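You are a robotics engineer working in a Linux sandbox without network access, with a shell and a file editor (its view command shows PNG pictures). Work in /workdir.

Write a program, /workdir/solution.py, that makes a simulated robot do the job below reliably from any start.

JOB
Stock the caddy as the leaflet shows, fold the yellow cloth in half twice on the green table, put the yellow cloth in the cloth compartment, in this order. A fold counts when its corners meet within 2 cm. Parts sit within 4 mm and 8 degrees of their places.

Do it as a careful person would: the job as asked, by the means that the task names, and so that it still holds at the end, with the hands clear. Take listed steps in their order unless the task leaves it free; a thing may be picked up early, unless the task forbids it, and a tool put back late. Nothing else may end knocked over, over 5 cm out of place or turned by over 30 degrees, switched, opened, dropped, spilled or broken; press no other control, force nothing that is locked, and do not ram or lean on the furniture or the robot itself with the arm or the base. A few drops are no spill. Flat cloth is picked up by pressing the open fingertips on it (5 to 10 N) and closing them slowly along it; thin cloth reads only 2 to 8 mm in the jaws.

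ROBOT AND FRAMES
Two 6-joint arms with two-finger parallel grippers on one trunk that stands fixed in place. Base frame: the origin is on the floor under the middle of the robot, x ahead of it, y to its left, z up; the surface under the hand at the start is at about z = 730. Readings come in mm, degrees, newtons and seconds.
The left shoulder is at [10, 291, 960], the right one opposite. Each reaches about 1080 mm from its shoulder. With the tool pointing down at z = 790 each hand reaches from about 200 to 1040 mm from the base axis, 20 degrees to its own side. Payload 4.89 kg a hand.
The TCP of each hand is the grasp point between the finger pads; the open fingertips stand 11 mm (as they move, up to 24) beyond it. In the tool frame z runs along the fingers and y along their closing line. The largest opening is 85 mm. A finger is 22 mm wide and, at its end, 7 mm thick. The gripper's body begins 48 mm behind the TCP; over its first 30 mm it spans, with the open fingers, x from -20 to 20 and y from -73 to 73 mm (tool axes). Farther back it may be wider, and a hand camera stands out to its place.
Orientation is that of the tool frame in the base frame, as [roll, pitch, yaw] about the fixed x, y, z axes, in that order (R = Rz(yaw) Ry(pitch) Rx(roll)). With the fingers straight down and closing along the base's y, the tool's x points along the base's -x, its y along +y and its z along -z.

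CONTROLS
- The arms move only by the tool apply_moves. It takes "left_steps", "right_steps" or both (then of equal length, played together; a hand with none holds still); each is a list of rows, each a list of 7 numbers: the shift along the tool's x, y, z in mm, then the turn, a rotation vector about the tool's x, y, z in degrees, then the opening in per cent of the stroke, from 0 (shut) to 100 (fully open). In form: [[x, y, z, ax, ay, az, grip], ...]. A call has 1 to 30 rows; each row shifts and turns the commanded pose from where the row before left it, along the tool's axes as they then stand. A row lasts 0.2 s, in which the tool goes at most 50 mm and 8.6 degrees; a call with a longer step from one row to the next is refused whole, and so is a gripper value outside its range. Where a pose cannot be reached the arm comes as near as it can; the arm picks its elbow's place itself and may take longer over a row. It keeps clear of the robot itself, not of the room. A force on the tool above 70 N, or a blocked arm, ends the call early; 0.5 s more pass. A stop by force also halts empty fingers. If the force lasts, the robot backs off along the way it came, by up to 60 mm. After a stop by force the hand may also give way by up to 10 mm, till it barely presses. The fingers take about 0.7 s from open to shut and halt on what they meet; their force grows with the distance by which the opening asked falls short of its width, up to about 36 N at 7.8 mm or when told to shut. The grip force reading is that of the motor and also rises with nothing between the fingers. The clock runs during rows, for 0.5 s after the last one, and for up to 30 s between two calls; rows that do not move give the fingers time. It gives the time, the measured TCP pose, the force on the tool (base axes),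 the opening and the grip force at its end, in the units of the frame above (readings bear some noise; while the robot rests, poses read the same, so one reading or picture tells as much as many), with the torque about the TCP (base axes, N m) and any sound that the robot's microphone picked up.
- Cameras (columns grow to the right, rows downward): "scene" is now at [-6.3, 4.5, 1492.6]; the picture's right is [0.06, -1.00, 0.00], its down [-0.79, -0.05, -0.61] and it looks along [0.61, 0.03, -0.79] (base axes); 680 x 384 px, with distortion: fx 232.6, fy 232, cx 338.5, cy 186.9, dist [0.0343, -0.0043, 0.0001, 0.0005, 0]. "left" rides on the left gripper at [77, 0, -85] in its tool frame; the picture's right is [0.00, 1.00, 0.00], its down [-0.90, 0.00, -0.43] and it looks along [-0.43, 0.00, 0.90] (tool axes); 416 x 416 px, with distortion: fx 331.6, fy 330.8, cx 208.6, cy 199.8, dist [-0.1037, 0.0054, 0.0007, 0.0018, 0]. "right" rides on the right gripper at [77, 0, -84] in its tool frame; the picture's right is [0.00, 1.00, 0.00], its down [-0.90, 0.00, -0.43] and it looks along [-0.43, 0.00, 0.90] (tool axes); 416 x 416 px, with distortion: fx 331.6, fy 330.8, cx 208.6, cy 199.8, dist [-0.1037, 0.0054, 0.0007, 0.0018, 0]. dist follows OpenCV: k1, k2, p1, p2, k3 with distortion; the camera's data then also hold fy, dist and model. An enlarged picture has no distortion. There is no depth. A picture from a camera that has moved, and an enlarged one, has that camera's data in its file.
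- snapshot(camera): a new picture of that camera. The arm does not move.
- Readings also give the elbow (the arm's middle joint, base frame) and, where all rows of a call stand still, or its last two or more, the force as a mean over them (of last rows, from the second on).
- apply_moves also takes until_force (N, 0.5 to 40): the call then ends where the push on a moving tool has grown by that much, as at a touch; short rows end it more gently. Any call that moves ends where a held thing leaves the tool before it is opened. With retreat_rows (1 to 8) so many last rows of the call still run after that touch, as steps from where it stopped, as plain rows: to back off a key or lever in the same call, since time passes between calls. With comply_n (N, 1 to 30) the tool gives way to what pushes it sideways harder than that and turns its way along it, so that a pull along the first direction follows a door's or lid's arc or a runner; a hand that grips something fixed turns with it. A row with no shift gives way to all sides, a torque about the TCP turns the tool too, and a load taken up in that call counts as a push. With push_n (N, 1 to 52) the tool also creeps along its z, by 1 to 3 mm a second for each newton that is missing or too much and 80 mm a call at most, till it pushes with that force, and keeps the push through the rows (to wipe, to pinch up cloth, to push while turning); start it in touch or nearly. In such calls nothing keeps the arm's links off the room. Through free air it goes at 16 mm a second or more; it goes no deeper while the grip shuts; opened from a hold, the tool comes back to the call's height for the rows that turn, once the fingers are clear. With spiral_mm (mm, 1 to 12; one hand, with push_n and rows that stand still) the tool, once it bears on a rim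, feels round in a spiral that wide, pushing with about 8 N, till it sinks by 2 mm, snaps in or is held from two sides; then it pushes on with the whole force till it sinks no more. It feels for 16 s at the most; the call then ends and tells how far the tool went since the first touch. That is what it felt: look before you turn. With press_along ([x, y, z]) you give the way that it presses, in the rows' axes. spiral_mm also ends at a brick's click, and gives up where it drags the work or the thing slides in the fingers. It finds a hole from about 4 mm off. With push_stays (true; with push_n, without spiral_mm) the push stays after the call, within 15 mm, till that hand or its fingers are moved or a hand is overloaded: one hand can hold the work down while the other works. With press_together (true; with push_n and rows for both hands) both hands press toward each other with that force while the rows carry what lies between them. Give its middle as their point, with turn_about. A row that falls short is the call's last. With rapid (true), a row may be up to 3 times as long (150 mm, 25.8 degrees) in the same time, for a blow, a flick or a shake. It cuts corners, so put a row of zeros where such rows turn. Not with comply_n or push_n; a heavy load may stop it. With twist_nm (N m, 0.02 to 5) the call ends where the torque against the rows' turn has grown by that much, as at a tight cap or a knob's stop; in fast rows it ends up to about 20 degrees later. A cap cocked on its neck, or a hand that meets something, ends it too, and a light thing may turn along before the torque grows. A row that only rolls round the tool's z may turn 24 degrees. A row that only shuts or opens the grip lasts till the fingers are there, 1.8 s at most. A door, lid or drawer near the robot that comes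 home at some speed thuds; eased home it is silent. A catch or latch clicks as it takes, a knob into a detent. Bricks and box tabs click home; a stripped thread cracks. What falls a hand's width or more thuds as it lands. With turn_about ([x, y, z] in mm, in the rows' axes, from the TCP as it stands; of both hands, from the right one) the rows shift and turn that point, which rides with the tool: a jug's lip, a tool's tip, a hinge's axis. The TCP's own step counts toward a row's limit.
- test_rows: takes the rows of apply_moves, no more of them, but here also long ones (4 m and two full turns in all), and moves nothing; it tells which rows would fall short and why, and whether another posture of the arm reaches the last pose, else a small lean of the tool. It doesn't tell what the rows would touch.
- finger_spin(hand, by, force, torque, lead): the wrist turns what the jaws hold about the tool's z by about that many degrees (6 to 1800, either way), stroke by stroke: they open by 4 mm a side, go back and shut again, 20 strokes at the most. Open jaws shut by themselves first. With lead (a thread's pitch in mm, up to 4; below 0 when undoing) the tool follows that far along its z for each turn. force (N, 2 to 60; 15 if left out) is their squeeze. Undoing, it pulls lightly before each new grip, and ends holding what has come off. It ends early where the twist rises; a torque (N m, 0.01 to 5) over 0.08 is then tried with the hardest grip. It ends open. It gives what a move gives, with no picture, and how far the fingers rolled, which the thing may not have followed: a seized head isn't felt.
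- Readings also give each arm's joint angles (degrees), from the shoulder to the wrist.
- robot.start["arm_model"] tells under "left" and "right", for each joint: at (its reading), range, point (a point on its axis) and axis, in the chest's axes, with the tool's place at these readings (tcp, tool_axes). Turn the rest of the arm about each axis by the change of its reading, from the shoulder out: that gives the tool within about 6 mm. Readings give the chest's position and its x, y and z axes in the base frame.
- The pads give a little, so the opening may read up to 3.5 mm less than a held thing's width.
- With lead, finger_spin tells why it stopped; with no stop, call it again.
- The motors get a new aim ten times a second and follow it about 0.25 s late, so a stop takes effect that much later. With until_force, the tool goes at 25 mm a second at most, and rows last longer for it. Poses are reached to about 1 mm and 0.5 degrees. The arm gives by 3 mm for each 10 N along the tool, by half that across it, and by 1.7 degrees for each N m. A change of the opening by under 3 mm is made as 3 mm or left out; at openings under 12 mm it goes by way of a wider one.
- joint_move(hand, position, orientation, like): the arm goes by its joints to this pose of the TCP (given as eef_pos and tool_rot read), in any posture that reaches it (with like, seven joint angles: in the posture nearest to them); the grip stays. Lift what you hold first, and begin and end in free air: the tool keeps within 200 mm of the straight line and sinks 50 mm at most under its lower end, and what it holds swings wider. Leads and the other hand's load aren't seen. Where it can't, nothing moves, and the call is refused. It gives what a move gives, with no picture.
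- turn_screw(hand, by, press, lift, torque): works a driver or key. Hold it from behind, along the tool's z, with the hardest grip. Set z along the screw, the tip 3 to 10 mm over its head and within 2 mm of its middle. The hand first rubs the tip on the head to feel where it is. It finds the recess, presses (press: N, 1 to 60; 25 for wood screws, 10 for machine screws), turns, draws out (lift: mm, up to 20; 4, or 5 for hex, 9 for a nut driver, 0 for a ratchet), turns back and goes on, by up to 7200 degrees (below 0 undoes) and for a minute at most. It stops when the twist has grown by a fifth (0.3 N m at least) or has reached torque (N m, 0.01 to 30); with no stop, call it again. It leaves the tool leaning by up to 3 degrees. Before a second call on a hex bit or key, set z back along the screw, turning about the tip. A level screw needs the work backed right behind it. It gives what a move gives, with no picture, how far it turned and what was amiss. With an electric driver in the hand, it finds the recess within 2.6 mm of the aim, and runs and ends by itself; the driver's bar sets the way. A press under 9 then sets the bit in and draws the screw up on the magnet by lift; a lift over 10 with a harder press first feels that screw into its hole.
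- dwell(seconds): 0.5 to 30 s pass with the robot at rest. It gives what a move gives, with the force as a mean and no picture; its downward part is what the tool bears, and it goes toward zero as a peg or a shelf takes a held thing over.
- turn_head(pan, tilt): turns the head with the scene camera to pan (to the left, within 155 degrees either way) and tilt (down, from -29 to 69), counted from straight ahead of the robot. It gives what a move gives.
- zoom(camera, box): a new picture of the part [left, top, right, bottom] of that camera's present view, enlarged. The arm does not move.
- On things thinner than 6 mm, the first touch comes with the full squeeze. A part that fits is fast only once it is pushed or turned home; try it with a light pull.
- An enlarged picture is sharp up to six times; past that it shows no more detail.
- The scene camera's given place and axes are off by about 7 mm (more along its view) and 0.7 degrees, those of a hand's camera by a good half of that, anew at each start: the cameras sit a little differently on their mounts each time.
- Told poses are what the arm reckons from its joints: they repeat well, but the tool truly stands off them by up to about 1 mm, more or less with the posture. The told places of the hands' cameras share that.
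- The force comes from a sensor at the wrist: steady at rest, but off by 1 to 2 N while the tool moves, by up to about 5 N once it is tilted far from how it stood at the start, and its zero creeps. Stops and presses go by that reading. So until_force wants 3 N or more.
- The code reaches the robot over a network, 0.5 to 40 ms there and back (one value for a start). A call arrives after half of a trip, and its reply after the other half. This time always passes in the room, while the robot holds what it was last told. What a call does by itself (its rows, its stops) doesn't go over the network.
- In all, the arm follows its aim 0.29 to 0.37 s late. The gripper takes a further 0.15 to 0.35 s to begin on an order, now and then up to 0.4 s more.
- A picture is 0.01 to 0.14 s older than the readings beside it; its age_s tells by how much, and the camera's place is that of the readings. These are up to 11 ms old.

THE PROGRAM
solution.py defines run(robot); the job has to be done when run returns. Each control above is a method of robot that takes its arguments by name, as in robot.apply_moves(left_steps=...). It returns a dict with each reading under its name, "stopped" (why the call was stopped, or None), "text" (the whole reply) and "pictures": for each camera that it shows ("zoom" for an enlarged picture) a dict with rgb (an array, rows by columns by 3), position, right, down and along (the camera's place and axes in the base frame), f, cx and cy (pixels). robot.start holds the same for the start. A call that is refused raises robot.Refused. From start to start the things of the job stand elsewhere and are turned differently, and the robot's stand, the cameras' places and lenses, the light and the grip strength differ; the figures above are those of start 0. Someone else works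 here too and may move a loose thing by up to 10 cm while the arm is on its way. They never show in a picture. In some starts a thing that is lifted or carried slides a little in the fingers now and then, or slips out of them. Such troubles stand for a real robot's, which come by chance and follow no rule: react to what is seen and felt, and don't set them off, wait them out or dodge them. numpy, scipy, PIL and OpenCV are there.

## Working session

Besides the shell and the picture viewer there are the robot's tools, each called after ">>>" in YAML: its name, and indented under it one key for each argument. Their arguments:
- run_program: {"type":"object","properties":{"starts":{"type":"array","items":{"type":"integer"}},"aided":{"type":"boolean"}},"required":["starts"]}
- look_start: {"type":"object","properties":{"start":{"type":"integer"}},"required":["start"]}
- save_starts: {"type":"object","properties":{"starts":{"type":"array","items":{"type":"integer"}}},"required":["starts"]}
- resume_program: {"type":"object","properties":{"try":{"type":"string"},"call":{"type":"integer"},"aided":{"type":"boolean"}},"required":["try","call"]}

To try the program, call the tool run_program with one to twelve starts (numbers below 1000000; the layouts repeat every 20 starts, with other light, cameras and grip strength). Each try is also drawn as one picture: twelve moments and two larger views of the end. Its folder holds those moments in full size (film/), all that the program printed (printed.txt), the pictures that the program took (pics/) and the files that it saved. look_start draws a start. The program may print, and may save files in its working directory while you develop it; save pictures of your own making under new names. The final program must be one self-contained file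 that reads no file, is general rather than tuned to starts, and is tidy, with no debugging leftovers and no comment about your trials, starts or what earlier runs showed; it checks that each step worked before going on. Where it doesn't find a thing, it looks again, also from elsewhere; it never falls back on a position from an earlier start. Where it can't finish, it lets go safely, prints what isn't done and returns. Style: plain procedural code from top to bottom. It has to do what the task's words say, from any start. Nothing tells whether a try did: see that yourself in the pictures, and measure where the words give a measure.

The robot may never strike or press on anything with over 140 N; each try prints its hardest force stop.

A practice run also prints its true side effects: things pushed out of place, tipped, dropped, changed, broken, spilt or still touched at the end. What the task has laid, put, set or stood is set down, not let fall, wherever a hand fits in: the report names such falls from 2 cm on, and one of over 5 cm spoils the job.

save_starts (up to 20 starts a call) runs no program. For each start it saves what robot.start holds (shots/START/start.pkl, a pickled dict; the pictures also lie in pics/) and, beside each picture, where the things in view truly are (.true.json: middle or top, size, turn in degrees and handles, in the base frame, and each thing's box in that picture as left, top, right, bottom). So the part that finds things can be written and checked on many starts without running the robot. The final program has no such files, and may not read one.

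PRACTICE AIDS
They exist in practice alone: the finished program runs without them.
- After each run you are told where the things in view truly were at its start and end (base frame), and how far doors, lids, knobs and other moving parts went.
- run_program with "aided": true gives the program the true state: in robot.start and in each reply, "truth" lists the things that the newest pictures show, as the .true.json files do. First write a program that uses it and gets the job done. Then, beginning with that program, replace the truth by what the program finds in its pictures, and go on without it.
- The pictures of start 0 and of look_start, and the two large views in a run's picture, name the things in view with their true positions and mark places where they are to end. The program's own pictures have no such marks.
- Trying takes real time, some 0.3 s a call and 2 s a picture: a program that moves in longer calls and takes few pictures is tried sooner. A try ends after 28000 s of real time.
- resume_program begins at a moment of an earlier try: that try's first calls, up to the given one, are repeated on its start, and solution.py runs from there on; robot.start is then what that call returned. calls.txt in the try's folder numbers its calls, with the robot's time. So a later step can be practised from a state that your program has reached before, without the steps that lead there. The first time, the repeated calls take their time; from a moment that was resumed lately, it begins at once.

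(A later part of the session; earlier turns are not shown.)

```bash
cd /workdir; ls; wc -l src/* dev/*.py | tail -50; cat build.sh
```

```text
__pycache__
build.sh
cl.sh
dev
mont.py
pick.py
pics
runs
seq.py
seq2.py
shots
show.sh
show2.sh
solution.py
src
start0
    12 dev/e5.py
    54 dev/e6.py
   421 dev/f_cloth_025.py
    44 dev/fitprof.py
    57 dev/flat2.py
    79 dev/flat3.py
   158 dev/flat4.py
     8 dev/geo.py
    48 dev/hooks.py
    63 dev/lib0.py
   129 dev/lib1.py
   166 dev/lib2.py
   177 dev/lib3.py
   208 dev/lib4.py
     7 dev/load.py
    33 dev/m0.py
    34 dev/m1.py
    26 dev/m2.py
    38 dev/m3.py
    81 dev/m4.py
    22 dev/m5.py
    53 dev/m6.py
    49 dev/m7.py
    25 dev/m8.py
    14 dev/mkres.py
    13 dev/mkset.py
    25 dev/mock.py
    10 dev/mock2.py
    20 dev/p1.py
    17 dev/peg.py
    25 dev/prof.py
    18 dev/r_flat.py
     8 dev/r_fold.py
     5 dev/res.py
    36 dev/sc.py
    26 dev/sc2.py
    36 dev/t10.py
    18 dev/t11.py
    15 dev/t12.py
    10 dev/t4.py
    13 dev/t5.py
    10 dev/t6.py
    13 dev/t7.py
    25 dev/t8.py
    18 dev/t9.py
    22 dev/tcl.py
    22 dev/tfind.py
    11 dev/th.py
    62 dev/two.py
  4299 total
#!/bin/bash
# build.sh [extra dev files]
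cd /workdir; cat src/[a-z]_*.py "$@" > solution.py; python3 -m py_compile solution.py && python3 -m pyflakes solution.py 2>/dev/null; wc -l solution.py
```

```bash
cd /workdir; cat src/f_cloth.py
```

```text
# ---------------------------------------------------------------- seeing the cloth
# A cloth as seen is its outline and the points within it, both in x and y.

def cloth_in(pic, around, half, step, z):
    """The largest yellow patch over the green table within a square, taken to lie at this height."""
    near, right, left = S['table']
    points = flat(around, TABLE + z) + grid(half, step).reshape(int(2 * half / step) + 1, -1, 3)
    pixels = project(pic, points)
    tint = sample(pic['rgb'][..., 0].astype(np.float32) - pic['rgb'][..., 2], pixels)
    mask = ((sample(coloured(pic, 'yellow'), pixels) > 0.5) & (tint > 0.45 * cv2.dilate(tint, np.ones((7, 7)))) &
            (points[..., 0] > near - 60) & (points[..., 1] > right) & (points[..., 1] < left)).astype(np.uint8)
    contour = max(cv2.findContours(mask, cv2.RETR_EXTERNAL, cv2.CHAIN_APPROX_NONE)[0], key=cv2.contourArea, default=None)
    if contour is None or cv2.contourArea(contour) * step ** 2 < 5000:
        return None
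    filled = cv2.fillPoly(np.zeros_like(mask), [contour], 1)
    return points[contour[:, 0, 1], contour[:, 0, 0], :2], points[filled > 0][:, :2]


def cloth_from_head():
    for hand in HANDS:
        park(hand)
    for pan, tilt in ((10, 52), (35, 48), (-20, 48)):
        call('turn_head', pan=pan, tilt=tilt)
        cloth = cloth_in(head_picture(), (S['table'][0] + 300, np.mean(S['table'][1:])), 600, 4, 10)
        if cloth:
            return cloth[1].mean(0)
    raise RuntimeError("the yellow cloth wasn't found")


def look_down(point, distance):
    """The left hand's picture from above a point, with the right arm out of the way."""
    poses = [view(flat(point, TABLE), down(0, lean), distance) for lean in range(-12, 40, 6)]
    pose = next((pose for pose in poses if reachable('left', *pose)), poses[-1])
    raised = {hand: (lifted(hand, 190), S['aim'][hand][1]) for hand in HANDS}
    goals = {'left': pose, 'right': (np.array([min(point[0], 600), point[1] - 330, TABLE + 260]), down())}
    ways = {hand: route(hand, raised[hand], goals[hand]) for hand in HANDS}
    if not move({hand: [raised[hand], ways[hand][0], (*goals[hand], 85)] for hand in HANDS}, wait=1):
        go('right', *goals['right'])
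        go('left', *pose, 85, wait=1)
    return snapshot('left')


def look_at_cloth(around=None, z=2):
    """The whole cloth as seen from above."""
    for attempt in range(6):
        around = cloth_from_head() if around is None else around
        pic = look_down(around, 490 + 30 * attempt)
        cloth = cloth_in(pic, around, 330, 1, z)
        if cloth:
            u, v = project(pic, np.insert(cloth[0], 2, TABLE + z, axis=1)).T
            clear_of_fingers = (v < 252) | (abs(u - pic['cx']) < 108)
            if clear_of_fingers.all() and min(u.min(), v.min()) > 5 and max(u.max(), v.max()) < 410:
                return cloth
        around = cloth and (cloth[0].min(0) + cloth[0].max(0)) / 2
    raise RuntimeError("the yellow cloth wasn't seen whole")


def openness(cloth):
    return len(cloth[1]) / CLOTH ** 2


def wedge(cloth, point, reach):
    """The direction in which the cloth lies from a point of its outline, and the angle that it fills there."""
    offsets = cloth[1][abs(cloth[1][:, 0] - point[0]) < reach] - point
    offsets = offsets[np.hypot(*offsets.T) < reach]
    return unit(offsets.mean(0)), 360 * len(offsets) / (np.pi * reach ** 2)


def bluntness(cloth, point):
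    """How much blunter than a cloth's corner the outline is at a point."""
    return (max(0, wedge(cloth, point, 16)[1] - 106) + max(0, wedge(cloth, point, 40)[1] - 100)) / 20


def flaw(cloth, point):
    """How much the outline at a point differs from a flat corner's. Under 1 is as good as flat."""
    return max(abs(wedge(cloth, point, 16)[1] - 104) / 22, abs(wedge(cloth, point, 40)[1] - 95) / 14)


def tips(cloth):
    """The points where the outline juts out."""
    outline, found = cloth[0], []
    bends = cv2.approxPolyDP(outline.astype(np.float32)[:, None], 4, True)[:, 0].astype(float)
    for point in sorted(bends, key=lambda point: wedge(cloth, point, 40)[1]):
        inward, angle = wedge(cloth, point, 40)
        if angle < 155 and all(norm(point - other) > 22 for other in found):
            close = outline[np.hypot(*(outline - point).T) < 14]
            found.append(close[np.argmin(close @ inward)])
    return found


def corners_of(cloth, turned=0):
    """The corners of a cloth that lies as a rectangle, turned by about this much: near right, far right, far left
    and near left."""
    angle = turned + wrap(cv2.minAreaRect(cloth[0].astype(np.float32))[2] - turned, 90)
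    return np.array([cloth[0][np.argmax(cloth[0] @ way(angle + a))] for a in (-135, -45, 45, 135)])


def sides_of(corners):
    return np.hypot(*(corners - np.roll(corners, -1, 0)).T)


# ---------------------------------------------------------------- handling the cloth

def work_area():
    """The middle of the free place beside the caddy."""
    wall = in_caddy(grid(1, 2) * [*CADDY_HALF, 0])[:, 1].max()
    return np.array([S['table'][0] + 170, wall + 200])


def fingertips_at(spot, z, R, opening=0):
    """The hand's pose that brings the lowest edge of the fingertips to a height over a spot of the table."""
    edge = -11 * np.sign(R[2, 0]) * min(1, abs(R[2, 0]) / 0.1)
    return flat(spot, TABLE + z) - R @ [edge, 0, finger_length(opening)], R


def stretched_to(hand, spot, z, R):
    """The same for shut fingers, which lean away from the shoulder as far as the arm's reach needs."""
    for angle in range(0, 46, 3):
        A = tipped(spot - shoulder(hand)[:2], angle) @ R
        p = flat(spot, TABLE + z) - A[:, 2] * finger_length(0)
        if stretch_and_roll(hand, p, A)[0] < 798:
            break
    return p, A


def fingertips(hand):
    p, R = S['aim'][hand]
    return p + R[:, 2] * finger_length(0)


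def leans_for(hand, spot, yaw, opening):
    """The leans with which a hand can press both fingertips on a spot, the least first."""
    points, leans = hand_points(opening), []
    for lean in (0, 12, -12, 22, -22, 32, -32):
        poses = [fingertips_at(spot, z, down(yaw, lean), opening) for z in (0, 60)]
        if all(reachable(hand, *pose) for pose in poses) and clearance(poses[0][0] + points @ poses[0][1].T) > 10:
            leans.append(lean)
    return leans


def press(spots, newtons):
    """Set each hand's fingertips on its spot of the table with about this force."""
    free = {hand: force(hand)[2] for hand in spots}
    depths = {hand: newtons / 3.3 - 1.3 for hand in spots}
    for hand in spots:
        S['aim'][hand] = (measured(hand)[0], S['aim'][hand][1])
    for attempt in range(5):
        move({hand: [fingertips_at(spot, -depths[hand], S['aim'][hand][1], width(hand))] for hand, spot in spots.items()},
             step=10, wait=1)
        lack = {hand: newtons - force(hand)[2] + free[hand] for hand in spots}
        if max(abs(missing) for missing in lack.values()) < 2:
            break
        depths = {hand: depths[hand] + lack[hand] / 3.3 for hand in spots}


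def slide_fingers(shifts, first, last, rise, pace=6):
    """Open or shut the fingers along the table while each hand moves by its shift, then raise the hands."""
    openings = [*np.linspace(max(first, 12), max(last, 12), int(abs(last - first) / pace) + 1)[1:], last, last, last]
    ways = {}
    for hand, shift in shifts.items():
        p, R = S['aim'][hand]
        ways[hand] = [(p + flat(shift) * (opening - first) / (last - first) -
                       0.85 * (finger_length(opening) - finger_length(first)) * R[:, 2], R, opening) for opening in openings]
        ways[hand].append((ways[hand][-1][0] + UP * rise,))
    move(ways)


def approach(hand, spot, R, opening):
    """The stations that bring the fingertips just over a spot."""
    above = stretched_to(hand, spot, 140, R)
    return [route(hand, S['aim'][hand], above)[0], (*above, opening)] + [fingertips_at(spot, z, R, opening) for z in (60, 20)]


def pinch(grips, opening, newtons=6, pace=6):
    """Pinch up the cloth, shifting the hands while the fingers shut. Tells whether every hand holds cloth."""
    if not move({hand: approach(hand, *grip[:2], opening) for hand, grip in grips.items()}, wait=1):
        return False
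    press({hand: grip[0] for hand, grip in grips.items()}, newtons)
    slide_fingers({hand: grip[2] for hand, grip in grips.items()}, opening, 0, 8, pace)
    return all(width(hand) > 0.9 for hand in grips)


def let_go(hands):
    """Open the hands and raise them. If they are in the air, they first lower the cloth onto the free table."""
    held = np.mean([fingertips(hand) for hand in hands], 0)
    if held[2] > TABLE + 40:
        shift = flat(work_area()) - flat(held)
        move({hand: [(lifted(hand, 190),), (lifted(hand, 190) + shift,),
                     (shifted(hand, shift + UP * (TABLE + 25 - fingertips(hand)[2])),)] for hand in hands})
    move({hand: [(None, None, 42), (None,), (None,), (None,), (lifted(hand, 90),)] for hand in hands})


def line_held():
    """The line between both hands' fingertips: each hand's rotation against it, its span, middle and heading."""
    left, right = (fingertips(hand)[:2] for hand in HANDS)
    angle = 90 + wrap(heading(left - right) - 90)
    return {hand: spin(-angle) @ S['aim'][hand][1] for hand in HANDS}, norm(left - right), (left + right) / 2, angle


def holding_at(holds, span, centre, z, angle=90, tilt=np.eye(3)):
    """The poses of both hands that bring the held line's middle to a place and height, at this heading."""
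    return {hand: stretched_to(hand, centre + SIDE[hand] * span / 2 * way(angle), z, tilt @ spin(angle) @ R)
            for hand, R in holds.items()}


def carry_cloth(stations, **options):
    """Take both hands through the stations. Tells whether they got there and still hold the cloth."""
    done = move({hand: [station[hand] for station in stations] for hand in HANDS}, **options)
    return done and all(width(hand) > 0.9 for hand in HANDS)


# ---------------------------------------------------------------- spreading the cloth

def drag_out(cloth, used):
    """Hang the cloth from a tip and lay it down along the table, which brings out its corners.
    Gives the place where that tip comes to lie."""
    centre, start, end = cloth[1].mean(0), work_area() + [30, 380], work_area() + [30, -100]

    def merit(tip):
        return norm(tip - centre) / 40 - bluntness(cloth, tip) - 3 * any(norm(tip - spot) < 60 for spot in used)

    choices = [(tip, wedge(cloth, tip, 30)[0]) for tip in sorted(tips(cloth), key=merit, reverse=True)]
    for tip, inward in choices + [(centre, way(0)), (centre, way(90))]:
        spot = tip + 22 * inward
        for twist in (0, 45):
            flips = sorted((0, -180), key=lambda flip: abs(wrap(heading(inward) + twist + flip) - 90 - twist - flip))
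            options = [(flip, lean) for flip in flips for lean in leans_for('left', spot, heading(inward) + twist + flip, 38)]
            if not options:
                continue
            flip, lean = options[0]
            yaw, R = heading(inward) + twist + flip, down(90 + twist + flip)
            if pinch({'left': (spot, down(yaw, lean), (0, 0))}, 38, pace=40):
                raised = stretched_to('left', spot, 200, down(yaw))
                drag = ((start - [0, 100], 345), (end + [0, 55], 30), (end, 10))
                if move({'left': [raised] + route('left', raised, stretched_to('left', start, 390, R))}, wait=1):
                    move({'left': [stretched_to('left', place, z, R) for place, z in drag]}, step=35)
                let_go(['left'])
                return [end - [0, 20]]
            let_go(['left'])
    raise RuntimeError("the yellow cloth couldn't be picked up")


def lay_ends(direction):
    """Where the held edge begins and ends its way, toward the far side (1) or toward the robot (-1)."""
    near, y = S['table'][0], work_area()[1] + 20
    far = min(near + 350, shoulder('right')[0] + np.sqrt(990 ** 2 - (y - 120 - shoulder('right')[1]) ** 2))
    return [np.array([x, y]) for x in ((near, min(near + 320, far - 10)) if direction > 0 else (far + 20, max(near + 35, far - 280)))]


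def tip_grips(hand, spot, yaws, angle, direction):
    """The ways in which a hand can pinch a spot at about these yaws and follow the held line from its heading
    to the end of its way: the effort, the rotation and the arm's line, the easiest first."""
    goal, grips = lay_ends(direction)[1] + [0, SIDE[hand] * 130], []
    for yaw in (facing + flip for facing in yaws for flip in (0, 180)):
        final = yaw + 90 - angle
        poses = [stretched_to(hand, place, z, down(a)) for place, z, a in ((spot, 100, yaw), (goal, 100, final), (goal, 8, final))]
        rolls = [stretch_and_roll(hand, *pose)[1] for pose in poses]
        if max(map(abs, rolls)) < 150 and np.ptp(rolls) < 150 and clearance(poses[2][0] + hand_points(42) @ poses[2][1].T) > 10:
            for lean in leans_for(hand, spot, yaw, 38):
                effort = abs(lean) / 40 + abs(wrap(yaw - yaws[0], 180)) / 40 + 0.2 * (way(final)[1] > 0)
                grips.append((effort, down(yaw, lean), arm_line(hand, *fingertips_at(spot, 0, down(yaw, lean)))))
    return sorted(grips, key=lambda grip: grip[0])


def upright(holds):
    return {hand: down(heading(R[:, 1]) - 90) for hand, R in holds.items()}


def hanging_up(holds, span, centre, angle, direction):
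    """The stations that lift the held line and bring it square to the start of its way."""
    start = lay_ends(direction)[0]
    return [holding_at(A, span - 3, centre + share * (start - centre), z, angle + share * (90 - angle))
            for share, z, A in ((0, 110, holds), (0.5, 230, holds), (1, 275, upright(holds)))]


def plan_edge(cloth, ends):
    """How both hands can pinch two tips, the left one first: the effort, the grips and the direction of laying."""
    along = unit(ends[0] - ends[1])
    angle = 90 + wrap(heading(along) - 90)
    if abs(angle - 90) > 110:
        return None
    direction = -1 if (cloth[1].mean(0) - ends[0]) @ way(angle - 90) > 0 else 1
    spots, options = [], []
    for hand, end in zip(HANDS, ends):
        inward = wedge(cloth, end, 45)[0]
        spots.append(end + 24 * inward)
        options.append(tip_grips(hand, spots[-1], heading(inward) + np.array([0, 25, -25]), angle, direction))
    pairs = [(a, b) for a in options[0] for b in options[1] if lines_apart(a[2], b[2])]
    for pair in sorted(pairs, key=lambda pair: pair[0][0] + pair[1][0])[:12]:
        grips = {hand: (spot, grip[1], -10 * SIDE[hand] * along) for hand, spot, grip in zip(HANDS, spots, pair)}
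        holds = {hand: spin(-angle) @ grip[1] for hand, grip in grips.items()}
        lift = hanging_up(holds, norm(spots[0] - spots[1]) - 20, np.mean(spots, 0), angle, direction)
        if ways_apart({hand: approach(hand, *grips[hand][:2], 38) + [station[hand] for station in lift] for hand in HANDS}):
            return pair[0][0] + pair[1][0] + abs(angle - 90) / 200, grips, direction
    return None


def best_edge(cloth, used):
    """The plan for the two tips that are most likely neighbouring corners of the cloth, or None. They are never
    the same two that were held last."""
    points = tips(cloth)
    blunt = [bluntness(cloth, point) for point in points]
    held = [int(np.argmin([norm(point - spot) for point in points])) for spot in used]
    costs = []
    for i, j in ((i, j) for i, a in enumerate(points) for j, b in enumerate(points) if 180 < norm(a - b) < 335):
        length = norm(points[i] - points[j])
        across = (cloth[0] - points[i]) @ way(heading(points[j] - points[i]) + 90)
        overhang = -(across * np.sign(across.mean())).min()
        cost = blunt[i] + blunt[j] + max(0, 266 - length) / 20 + max(0, length - 280) / 25 + max(0, overhang - 10) / 12
        if len(held) != 1:
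            cost += (0, 0.6, np.inf)[sum(any(norm(points[k] - spot) < 70 for spot in used) for k in (i, j))]
        elif held[0] in (i, j):
            cost += 2 * (length > max(290, np.hypot(*(cloth[0] - points[held[0]]).T).max() - 10)) - blunt[held[0]]
        else:
            cost += 3
        costs.append((cost, i, j))
    best = (8 if len(used) == 1 or openness(cloth) > 0.48 else 3, None)
    for cost, i, j in sorted(costs):
        plan = cost < best[0] and plan_edge(cloth, (points[i], points[j]))
        if plan and cost + plan[0] < best[0]:
            best = (cost + plan[0], plan[1:])
    return best[1]


def pinch_tips(grips, direction):
    """Pinch up two tips. A hand that slides off a stiff corner tries again across the edge between them."""
    if not pinch(grips, 38, pace=40) and max(map(width, HANDS)) > 20:
        return False
    angle = line_held()[3]
    for hand, other in (HANDS, HANDS[::-1]):
        spot, arm = grips[hand][0], arm_line(other, *S['aim'][other])
        options = tip_grips(hand, spot, [angle], angle, direction) if width(hand) <= 0.9 else []
        options = [R for _, R, line in options if lines_apart(line, arm) and R[:, 1] @ grips[hand][1][:, 1] > -0.1]
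        if options:
            go(hand, lifted(hand, 50), opening=40)
            pinch({hand: (spot + 3 * direction * way(angle + 90), options[0], (0, 0))}, 40, 7, 10)
    return all(0.9 < width(hand) < 20 for hand in HANDS)


def stretch_edge(grips, direction):
    """Hang the cloth from an edge, draw that taut and lay the cloth down. Gives the places where it was held."""
    start, end = lay_ends(direction)
    ahead, places = np.array([direction, 0.0]), [grips[hand][0] for hand in HANDS]
    if pinch_tips(grips, direction):
        holds, span, centre, angle = line_held()
        if carry_cloth(hanging_up(holds, span, centre, angle, direction), wait=1):
            move({hand: [(shifted(hand, [0, SIDE[hand] * max(8, 160 - span / 2), 0]),)] for hand in HANDS}, step=4, until_force=3)
            span = line_held()[1] - 4
            path = [(start + 28 * ahead, 242), (start + 85 * ahead, 205), (end - 30 * ahead, 22), (end, 8)]
            carry_cloth([holding_at(upright(holds), span, place, z) for place, z in path], step=30)
        places = [fingertips(hand)[:2] for hand in HANDS]
    let_go(HANDS)
    return places


def iron(cloth, corner):
    """Wipe a corner flat: one finger stays on the cloth while the other slides out over the corner."""
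    inward = unit(cloth[1].mean(0) - corner)
    depth = np.clip(240 - norm(cloth[1].mean(0) - corner), 45, 60)
    spot, options = corner + depth * inward, []
    for hand in HANDS:
        for yaw in heading(inward) + np.array([90, -90]):
            ending = leans_for(hand, spot - 36 * inward, yaw, 72)
            options += [(abs(lean) + 15 * (hand == 'right'), hand, yaw, lean)
                        for lean in leans_for(hand, spot, yaw, 0) if lean in ending]
    if options:
        _, hand, yaw, lean = min(options)
        if hand == 'right':
            go('left', shifted('left', [-60, 200, 0]))
        if move({hand: approach(hand, spot, down(yaw, lean), 0)}, wait=1):
            press({hand: spot}, 6)
            slide_fingers({hand: -36 * inward}, 0, 72, 70, 8)


def flaws(cloth):
    """For each corner of a cloth that lies nearly flat: how far it is from lying right. Under 1 is flat."""
    corners = corners_of(cloth)
    short = np.maximum(0, CLOTH - 4 - sides_of(corners))
    return np.array([flaw(cloth, corner) for corner in corners]) + (short + np.roll(short, 1)) / 30


def smooth(cloth):
    """Wipe the corners of a nearly open cloth for as long as that helps. Gives the cloth and whether it lies flat."""
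    strokes, history = np.zeros(4), []
    while openness(cloth) > 0.8 and sides_of(corners_of(cloth)).min() > 205:
        faults = flaws(cloth)
        if openness(cloth) > 0.93 and faults.max() < max(1, 0.6 + 0.11 * len(history)):
            return cloth, True
        history.append(openness(cloth))
        if len(history) > 9 or (len(history) > 3 and history[-1] < min(0.94, history[-4] + 0.03)):
            break
        worst = np.argmax(faults * 0.6 ** strokes)
        strokes[worst] += 1
        iron(cloth, corners_of(cloth)[worst])
        cloth = look_at_cloth(work_area())
    return cloth, False


def spread(cloth):
    """Work the cloth until it lies flat, and give it as it then lies."""
    used, best, idle = [], 0, 0
    for attempt in range(30):
        cloth, done = smooth(cloth)
        if done:
            return cloth
        best, idle = max(best, openness(cloth)), 0 if openness(cloth) > best + 0.04 else idle + 1
        plan = idle < 3 + 2 * (best > 0.75) and best_edge(cloth, used)
        if plan:
            used = stretch_edge(*plan)
        else:
            used, best = drag_out(cloth, used), 0
        cloth = look_at_cloth(work_area())
    raise RuntimeError("the yellow cloth didn't come to lie flat")


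# ---------------------------------------------------------------- folding the cloth and putting it away

def extent(cloth, point, direction):
    """How far the cloth reaches from a point against a direction and along it."""
    offsets = cloth[1] - point
    line = offsets[abs(offsets @ [-direction[1], direction[0]]) < 6] @ direction
    return line.min(), line.max()


def facing(hand, spot, angle, close):
    """The rotation with which a hand pinches a ridge of this heading at its own end of it. Hands that are close
    together lean apart, with their cameras outward."""
    for lean in range(15 if close else 0, 35, 6):
        R = down(angle, lean) if close and hand == 'right' else down(angle - 180, lean * (1 if hand == 'left' else -1))
        if reachable(hand, *fingertips_at(spot, 0, R)):
            break
    return R


def fold(cloth, turned, opening, end, final):
    """Lift the cloth by its middle line and lay it down doubled, with the crease toward the robot. The cloth lies
    turned by about this much; end and final are where the crease is to lie and its heading."""
    corners = corners_of(cloth, turned)
    centre, along = corners.mean(0), unit(corners[2] + corners[3] - corners[0] - corners[1])
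    right, left = extent(cloth, centre, along)
    close = left - right < 200
    inset = 8 if close else 16
    spots = {'left': centre + (left - inset) * along, 'right': centre + (right + inset) * along}
    if not pinch({hand: (spot, facing(hand, spot, heading(along), close), (0, 0)) for hand, spot in spots.items()}, opening, 7):
        return let_go(HANDS)
    holds, span, centre, angle = line_held()
    length, ahead = CLOTH / 2 - opening / 2 - 1, way(final + 90)
    path = [(1, length + 26, 0), (1, length - 3, 0), (0.72, length - 22, 0), (0.22, 38, 21), (0, 12, 35)]
    stations = [holding_at(holds, span, end - share * (length + 45) * ahead, z, final, tipped(-ahead, lean))
                for share, z, lean in path]
    if not (carry_cloth([holding_at(holds, span, centre, 150, angle), stations[0]], step=30, wait=2) and
            carry_cloth(stations[1:], step=18, wait=1)):
        return let_go(HANDS)
    off = flat(ahead) * 36
    move({hand: [(shifted(hand, UP * 4), None, 14), (None,), (None,), (shifted(hand, off + UP * 24),),
                 (shifted(hand, off + UP * 120),)] for hand in HANDS}, step=20)


def shift_folded(quarter, end, final, floor, plow=True):
    """Take the folded cloth by the ends of its far edge, where its corners lie, and lay it down with that edge
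    at a place and heading, on a floor of this height."""
    corners = corners_of(quarter)
    along = unit(corners[2] - corners[1])
    outward, grips = way(heading(along) - 90), {}
    for hand, corner in zip(HANDS, corners[[2, 1]]):
        inner = corner - 33 * outward
        spot = inner + along * (extent(quarter, inner, along)[hand == 'left'] - 8 * SIDE[hand])
        spot = spot + outward * (extent(quarter, spot - 5 * SIDE[hand] * along, outward)[1] - (10 if plow else 24))
        grips[hand] = (spot, tipped(-outward, 5 if plow else 0) @ facing(hand, spot, heading(along), True), -outward * (23 if plow else 18))
    if not pinch(grips, 46 if plow else 36, 9, 5):
        return let_go(HANDS)
    holds, span, centre, angle = line_held()
    ahead = way(final - 90)
    lift = [holding_at(holds, span, centre - back * outward, z, angle) for back, z in ((30, 60), (70, 150))]
    stations = [holding_at(holds, span, end - back * ahead, floor + z, final)
                for back, z in ((150, 145), (145, 95), (115, 77), (62, 34), (38, 8))]
    if not (carry_cloth(lift + stations[:1], step=25, wait=2) and carry_cloth(stations[1:], step=18, wait=1)):
        return let_go(HANDS)
    if not plow:
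        move({hand: [(shifted(hand, -UP * 6),)] for hand in HANDS})
    slide_fingers({hand: 20 * ahead for hand in HANDS}, 6, 46, 14, 8)
    move({hand: [(shifted(hand, flat(22 * ahead, 3)),), stretched_to(hand, fingertips(hand)[:2] + 22 * ahead, 120, S['aim'][hand][1])]
          for hand in HANDS}, step=20)
```

```bash
cd /workdir; cat src/a_head.py src/b_move.py src/z_run.py
```

```text
"""Stock the caddy, fold the yellow cloth in half twice and lay it in the cloth compartment.

Lengths are in mm and angles in degrees. A pose is a position and a rotation matrix in the base frame.
"""
from functools import cache

import cv2
import numpy as np
from scipy.ndimage import map_coordinates
from scipy.optimize import least_squares
from scipy.spatial.transform import Rotation

TABLE = 730.0
UP = np.array([0.0, 0.0, 1.0])
HANDS = ('left', 'right')
SIDE = {'left': 1, 'right': -1}
CAMERA = np.array([77.0, 0.0, -85.0])
PARKED = {'left': (430, 480, 1050), 'right': (400, -640, 1050)}

# The parts, in the leaflet's order. shape: convex pieces from the foot up, each a colour and (height, radius) pairs.
# place: the holder's middle and the height of its rim, in the caddy's frame. rim: the rim's radius.
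# hold: the fingertips' height on the part. width: what the jaws close on.
PARTS = {
    'dusting brush': dict(
        shape=[('brown', [(0, 12.4), (35, 12.4), (39, 10.5)]), (None, [(39, 9.8), (49, 9.8)]),
               ('dark', [(49, 9.8), (70.5, 13), (74.5, 9.7)])],
        place=(-54.1, -59.6, 27.8), rim=15.2, hold=26, width=26),
    'screen cleaner': dict(
        shape=[('blue', [(0, 15), (54, 15), (62, 13), (68, 9)]), ('white', [(65, 10), (87.5, 10), (88.5, 9)])],
        place=(-54.1, 0.2, 27.8), rim=17.7, hold=36, width=30),
    'contact spray can': dict(
        shape=[('red', [(0, 17.5), (63, 17.5)]), (None, [(63, 17.5), (74, 15.8)]),
               ('red', [(73, 15.8), (93, 15.8), (95, 14.3)])],
        place=(-54.1, 60.0, 27.8), rim=20.1, hold=46, width=35),
    'fuse pack': dict(
        shape=[('yellow', [(0, 1), (29, 1)])],
        place=(-116.7, -2.8, 17.6), rim=0, hold=15, width=22),
    'tape roll': dict(
        shape=[('orange', [(0, 26), (18.4, 26)])],
        place=(-117.0, 54.5, 23.0), rim=0, hold=6, width=52),
    'heat paste': dict(
        shape=[('grey', [(0, 14), (36, 14)]), ('white', [(36, 14), (37, 14)])],
        place=(-130.8, -44.6, 19.7), rim=16.5, hold=18, width=28),
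    'solder dispenser': dict(
        shape=[('green', [(0, 9.7), (51, 9.7)]), ('dark', [(51, 10.3), (59, 10.3), (61, 7)])],
        place=(-100.0, -70.2, 23.8), rim=12.5, hold=32, width=21),
}
JAW_ROOM = 11.0
FUSE_HALF = (24.7, 10.7)
CADDY_HALF = (155.0, 93.0)
CADDY_FLOOR = 6.0
COMPARTMENT = np.array([66.0, 0.0, CADDY_FLOOR])
CLOTH = 274.0

# Ranges of greenness, warmth and lightness (see tones).
COLOURS = {
    'table': ((0.11, 0.30), (-0.12, 0.12), (-1.5, 0.9)),
    'grey': ((-0.08, 0.09), (0.02, 0.38), (-1.5, 1.5)),
    'red': ((-1.0, -0.11), (0.25, 2.5), (-2.0, 1.5)),
    'orange': ((-0.14, 0.16), (0.5, 2.5), (-1.2, 1.5)),
    'yellow': ((0.15, 1.0), (0.45, 2.5), (-1.3, 1.5)),
    'brown': ((-0.03, 0.18), (0.42, 1.05), (-1.3, 0.15)),
    'blue': ((-0.1, 0.25), (-2.0, -0.25), (-2.0, 1.0)),
    'green': ((0.27, 1.0), (-0.3, 0.25), (-1.8, -0.1)),
    'white': ((-0.07, 0.10), (0.08, 0.38), (-0.2, 1.5)),
    'dark': ((-0.08, 0.11), (0.0, 0.40), (-2.2, -0.2)),
}

S = {}  # the robot, its last readings and what is known of the table


# ---------------------------------------------------------------- geometry

def norm(v):
    return float(np.linalg.norm(v))


def unit(v):
    return np.asarray(v, float) / (norm(v) + 1e-12)


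def heading(v):
    return float(np.degrees(np.arctan2(v[1], v[0])))


def way(angle):
    return np.array([np.cos(np.radians(angle)), np.sin(np.radians(angle))])


def wrap(angle, period=360):
    return (angle + period / 2) % period - period / 2


def flat(xy, z=0.0):
    return np.array([xy[0], xy[1], z], float)


def turn(vector):
    return Rotation.from_rotvec(np.radians(vector)).as_matrix()


def spin(angle):
    return turn([0, 0, angle])


def down(yaw=0.0, lean=0.0):
    """Fingers down with the camera behind them; yaw and lean turn and tip them ahead."""
    return spin(yaw) @ np.diag([-1.0, 1.0, -1.0]) @ turn([0, -lean, 0])


def tipped(direction, angle):
    """The rotation that leans downward fingers toward a level direction."""
    d = unit(direction)
    return turn(angle * np.array([d[1], -d[0], 0]))


def grid(half, step):
    """Level shifts on a square grid."""
    ticks = np.arange(-half, half + step / 2, step)
    return np.stack(np.meshgrid(ticks, ticks, [0.0], indexing='ij'), -1).reshape(-1, 3)


# ---------------------------------------------------------------- the arms

def shoulder(hand):
    return np.array([60.0, 420.0 * SIDE[hand], 960.0])


def wrist(hand, p, R):
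    """The wrist's middle seen from the shoulder, the normal of the arm's plane and the axis that bends the wrist."""
    centre = p - 242 * R[:, 2] - shoulder(hand)
    swing = heading(centre) + SIDE[hand] * np.degrees(np.arcsin(min(1.0, 134 / norm(centre[:2]))))
    normal = flat(way(swing + 90))
    return centre, normal, unit(np.cross(R[:, 2], normal))


def stretch_and_roll(hand, p, R):
    """How far the arm has to stretch for a pose, and the angle of its last joint."""
    centre, normal, axis = wrist(hand, p, R)
    span = centre - 100 * axis
    roll = np.degrees(np.arctan2(-R[:, 0] @ np.cross(axis, R[:, 2]), -R[:, 0] @ axis))
    return norm(span - normal * (span @ normal)), SIDE[hand] * roll


def reachable(hand, p, R):
    stretch, roll = stretch_and_roll(hand, p, R)
    return stretch < 803 and abs(roll) < 160


def arm_line(hand, p, R):
    """Points along the arm from the elbow to the gripper's body."""
    centre, normal, axis = wrist(hand, p, R)
    bend = centre - 100 * axis
    forearm = bend + SIDE[hand] * 127 * normal
    span = forearm - normal * (forearm @ normal)
    length = min(norm(span), 816)
    along = (length ** 2 + 425 ** 2 - 392 ** 2) / (2 * length)
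    elbow = along * unit(span) + np.sqrt(max(0, 425 ** 2 - along ** 2)) * np.cross(unit(span), normal)
    joints = [elbow, forearm, bend, centre, centre + 142 * R[:, 2]]
    return shoulder(hand) + np.vstack([np.linspace(a, b, 8) for a, b in zip(joints, joints[1:])])


def lines_apart(one, other):
    """Whether the two arms, given by their lines, have room beside each other."""
    return np.linalg.norm(one[:, None] - other, axis=2).min() > 135


def finger_length(opening):
    """How far the fingertips stand beyond the TCP."""
    return np.sqrt(57.15 ** 2 - (opening / 2 - 4.9) ** 2) - 32.9


@cache
def hand_points(opening):
    """Points all over the fingers, the gripper, the camera and the wrist, in the tool frame."""
    tip, jaw = finger_length(opening), opening / 2
    boxes = [((-11, 11), (jaw, jaw + 8), (tip - 20, tip)), ((-11, 11), (jaw, jaw + 14), (tip - 40, tip - 20)),
             ((-14, 14), (jaw, jaw + 28), (-48, tip - 40)), ((-20, 20), (0, max(jaw + 31, 62)), (-78, -48)),
             ((-38, 38), (0, 50), (-150, -78)), ((50, 102), (0, 23), (-115, -74)), ((-45, 45), (0, 45), (-290, -150))]
    half = np.vstack([np.stack(np.meshgrid(*[np.linspace(a, b, int((b - a) / 14) + 2) for a, b in box]), -1).reshape(-1, 3)
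                      for box in boxes])
    return np.vstack([half, half * [1, -1, 1]])


def box_gap(local, half):
    beyond = abs(local) - half
    return (np.linalg.norm(np.maximum(beyond, 0), axis=1) + np.minimum(beyond.max(1), 0)).min()


def clearance(points, but=None):
    """The least distance from the points to the caddy, the leaflet and the parts."""
    foot, angle = S['leaflet']
    gaps = [box_gap((points - in_caddy([0, 0, 12])) @ spin(S['caddy'][2]), (*CADDY_HALF, 12)),
            box_gap((points - foot) @ spin(angle) @ turn([0, 20, 0]) - [70, 0, 141], (76, 216, 147))]
    for name, pose in S['parts'].items():
        if name != but:
            local = (points - middle(name, pose)) @ pose[1]
            if name == 'fuse pack':
                gaps.append(box_gap(local, (*FUSE_HALF, height(name) / 2)))
            else:
                gaps.append(box_gap(np.c_[np.hypot(local[:, 0], local[:, 1]), local[:, 2]], (radius(name), height(name) / 2)))
    return min(gaps)


def call(control, **arguments):
    reply = getattr(S['robot'], control)(**arguments)
    if 'left_eef_pos' in reply:
        S['reply'] = reply
    return reply


def width(hand):
    return S['reply'][hand + '_width']


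def force(hand):
    return np.array(S['reply'][hand + '_ft_force'], float)


def measured(hand):
    angles = S['reply'][hand + '_tool_rot']
    return np.array(S['reply'][hand + '_eef_pos'], float), Rotation.from_euler('xyz', angles, degrees=True).as_matrix()


def move(ways, step=45, wait=0, **options):
    """Move hands together along straight lines. ways gives each hand's stations (position, rotation, opening),
    where None or nothing keeps a value. Tells whether the move ran to its end."""
    aims = {hand: S['aim'][hand] for hand in ways}
    rows = {hand: [] for hand in ways}
    for stations in zip(*ways.values()):
        legs, count = {}, 1
        for hand, station in zip(ways, stations):
            p, R, opening = (*station, None, None)[:3]
            p0, R0 = aims[hand]
            aims[hand] = (p0 if p is None else np.array(p, float), R0 if R is None else R)
            if opening is not None:
                S['grip'][hand] = float(np.clip(opening / 0.85, 0, 100))
            legs[hand] = (R0, aims[hand][0] - p0, Rotation.from_matrix(R0.T @ aims[hand][1]).as_rotvec(degrees=True))
            count = max(count, int(np.ceil(norm(legs[hand][1]) / step)), int(np.ceil(norm(legs[hand][2]) / 8)))
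        for hand, (R0, shift, rotation) in legs.items():
            rows[hand] += [[*(shift @ R0 @ turn(rotation * i / count) / count).tolist(), *(rotation / count).tolist(),
                            S['grip'][hand]] for i in range(count)]
    for hand in ways:
        rows[hand] += [[0, 0, 0, 0, 0, 0, S['grip'][hand]]] * wait
    for first in range(0, len(rows[hand]), 30):
        steps = {hand + '_steps': rows[hand][first:first + 30] for hand in ways}
        if call('apply_moves', **steps, **options)['stopped']:
            break
    misses = {hand: norm(measured(hand)[0] - aims[hand][0]) for hand in ways}
    for hand in ways:
        exact = not S['reply']['stopped'] and 'push_n' not in options and misses[hand] < 8
        S['aim'][hand] = aims[hand] if exact else measured(hand)
    return not S['reply']['stopped'] and max(misses.values()) < 25


def go(hand, p=None, R=None, opening=None, **options):
    return move({hand: [(p, R, opening)]}, **options)


def shifted(hand, shift):
    return S['aim'][hand][0] + shift


def lifted(hand, z):
    """The hand's position, raised to a height over the table if it is lower."""
    return shifted(hand, UP * max(0.0, TABLE + z - S['aim'][hand][0][2]))


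def route(hand, start, goal):
    """Stations from one pose to another that turn the last joint through its middle, not against its stop."""
    first, last = (stretch_and_roll(hand, *pose)[1] for pose in (start, goal))
    if abs(last - first) < 140:
        return [goal]
    return [((start[0] + goal[0]) / 2, goal[1] @ spin(SIDE[hand] * (last - first) / 2)), goal]


def along_route(stations):
    """Poses on the way through the stations."""
    for (p0, R0), (p1, R1) in zip(stations, stations[1:]):
        rotation = Rotation.from_matrix(R0.T @ R1).as_rotvec(degrees=True)
        for share in np.linspace(0, 1, int(norm(p1 - p0) / 25 + norm(rotation) / 20) + 2):
            yield p0 + share * (p1 - p0), R0 @ turn(share * rotation)


def ways_apart(ways):
    """Whether both arms have room beside each other as they go through their stations together."""
    for share in np.arange(0.25, len(ways['left']), 0.25):
        lines = []
        for hand in HANDS:
            (p0, R0), (p1, R1) = (station[:2] for station in ([S['aim'][hand]] + ways[hand])[int(share):int(share) + 2])
            rotation = Rotation.from_matrix(R0.T @ R1).as_rotvec(degrees=True)
            lines.append(arm_line(hand, p0 + share % 1 * (p1 - p0), R0 @ turn(share % 1 * rotation)))
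        if not lines_apart(*lines):
            return False
    return True


def travel(hand, p, R, opening=None, then=()):
    """Take an empty hand to a pose over the things on the table, and on through further stations."""
    points = hand_points(85)
    for z in (150, 220, 290, 360):
        first = (lifted(hand, z), S['aim'][hand][1])
        stations = [first] + route(hand, first, (p + UP * max(0, TABLE + z - p[2]), R))
        if 'leaflet' not in S or min(clearance(q + points @ A.T) for q, A in along_route(stations)) > 8:
            break
    stations = [first] + [(q, A, opening) for q, A in stations[1:] + [(p, R)]]
    return move({hand: stations + list(then)}, wait=1)


def park(hand):
    travel(hand, np.array(PARKED[hand], float), down())


def view(point, R, distance):
    """The pose from which a hand's camera sees a point a little above the picture's middle."""
    return point - R @ (CAMERA + distance * np.array([-0.27, 0, 0.963])), R


def snapshot(hand):
    return remounted(call('snapshot', camera=hand)['pictures'][hand], S['mount'][hand])


def head_picture(point=None, size=0):
    """The head's whole picture, or an enlarged one that spans about this size around a point."""
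    if point is None:
        pic = S['wide'] = call('snapshot', camera='scene')['pictures']['scene']
    else:
        wide = S['wide']
        u, v = project(wide, point - S['head shift'])
        half = size / 2 * wide['f'] / ((point - wide['position']) @ wide['along'])
        box = np.clip([u - 1.77 * half, v - half, u + 1.77 * half, v + half], 0, wide['rgb'].shape[1::-1] * 2)
        pic = call('zoom', camera='scene', box=[int(edge) for edge in box])['pictures']['zoom']
    return dict(pic, position=pic['position'] + S['head shift'])


def begin(robot):
    S.clear()
    S.update({'robot': robot, 'reply': robot.start, 'parts': {}, 'stocked': [], 'dropped': set(), 'head shift': np.zeros(3),
              'mount': {hand: np.zeros(6) for hand in HANDS}, 'grip': {hand: 100.0 for hand in HANDS}})
    S['aim'] = {hand: measured(hand) for hand in HANDS}


def run(robot):
    begin(robot)
    survey()
    for name in PARTS:
        stock(name)
    park('right')
```

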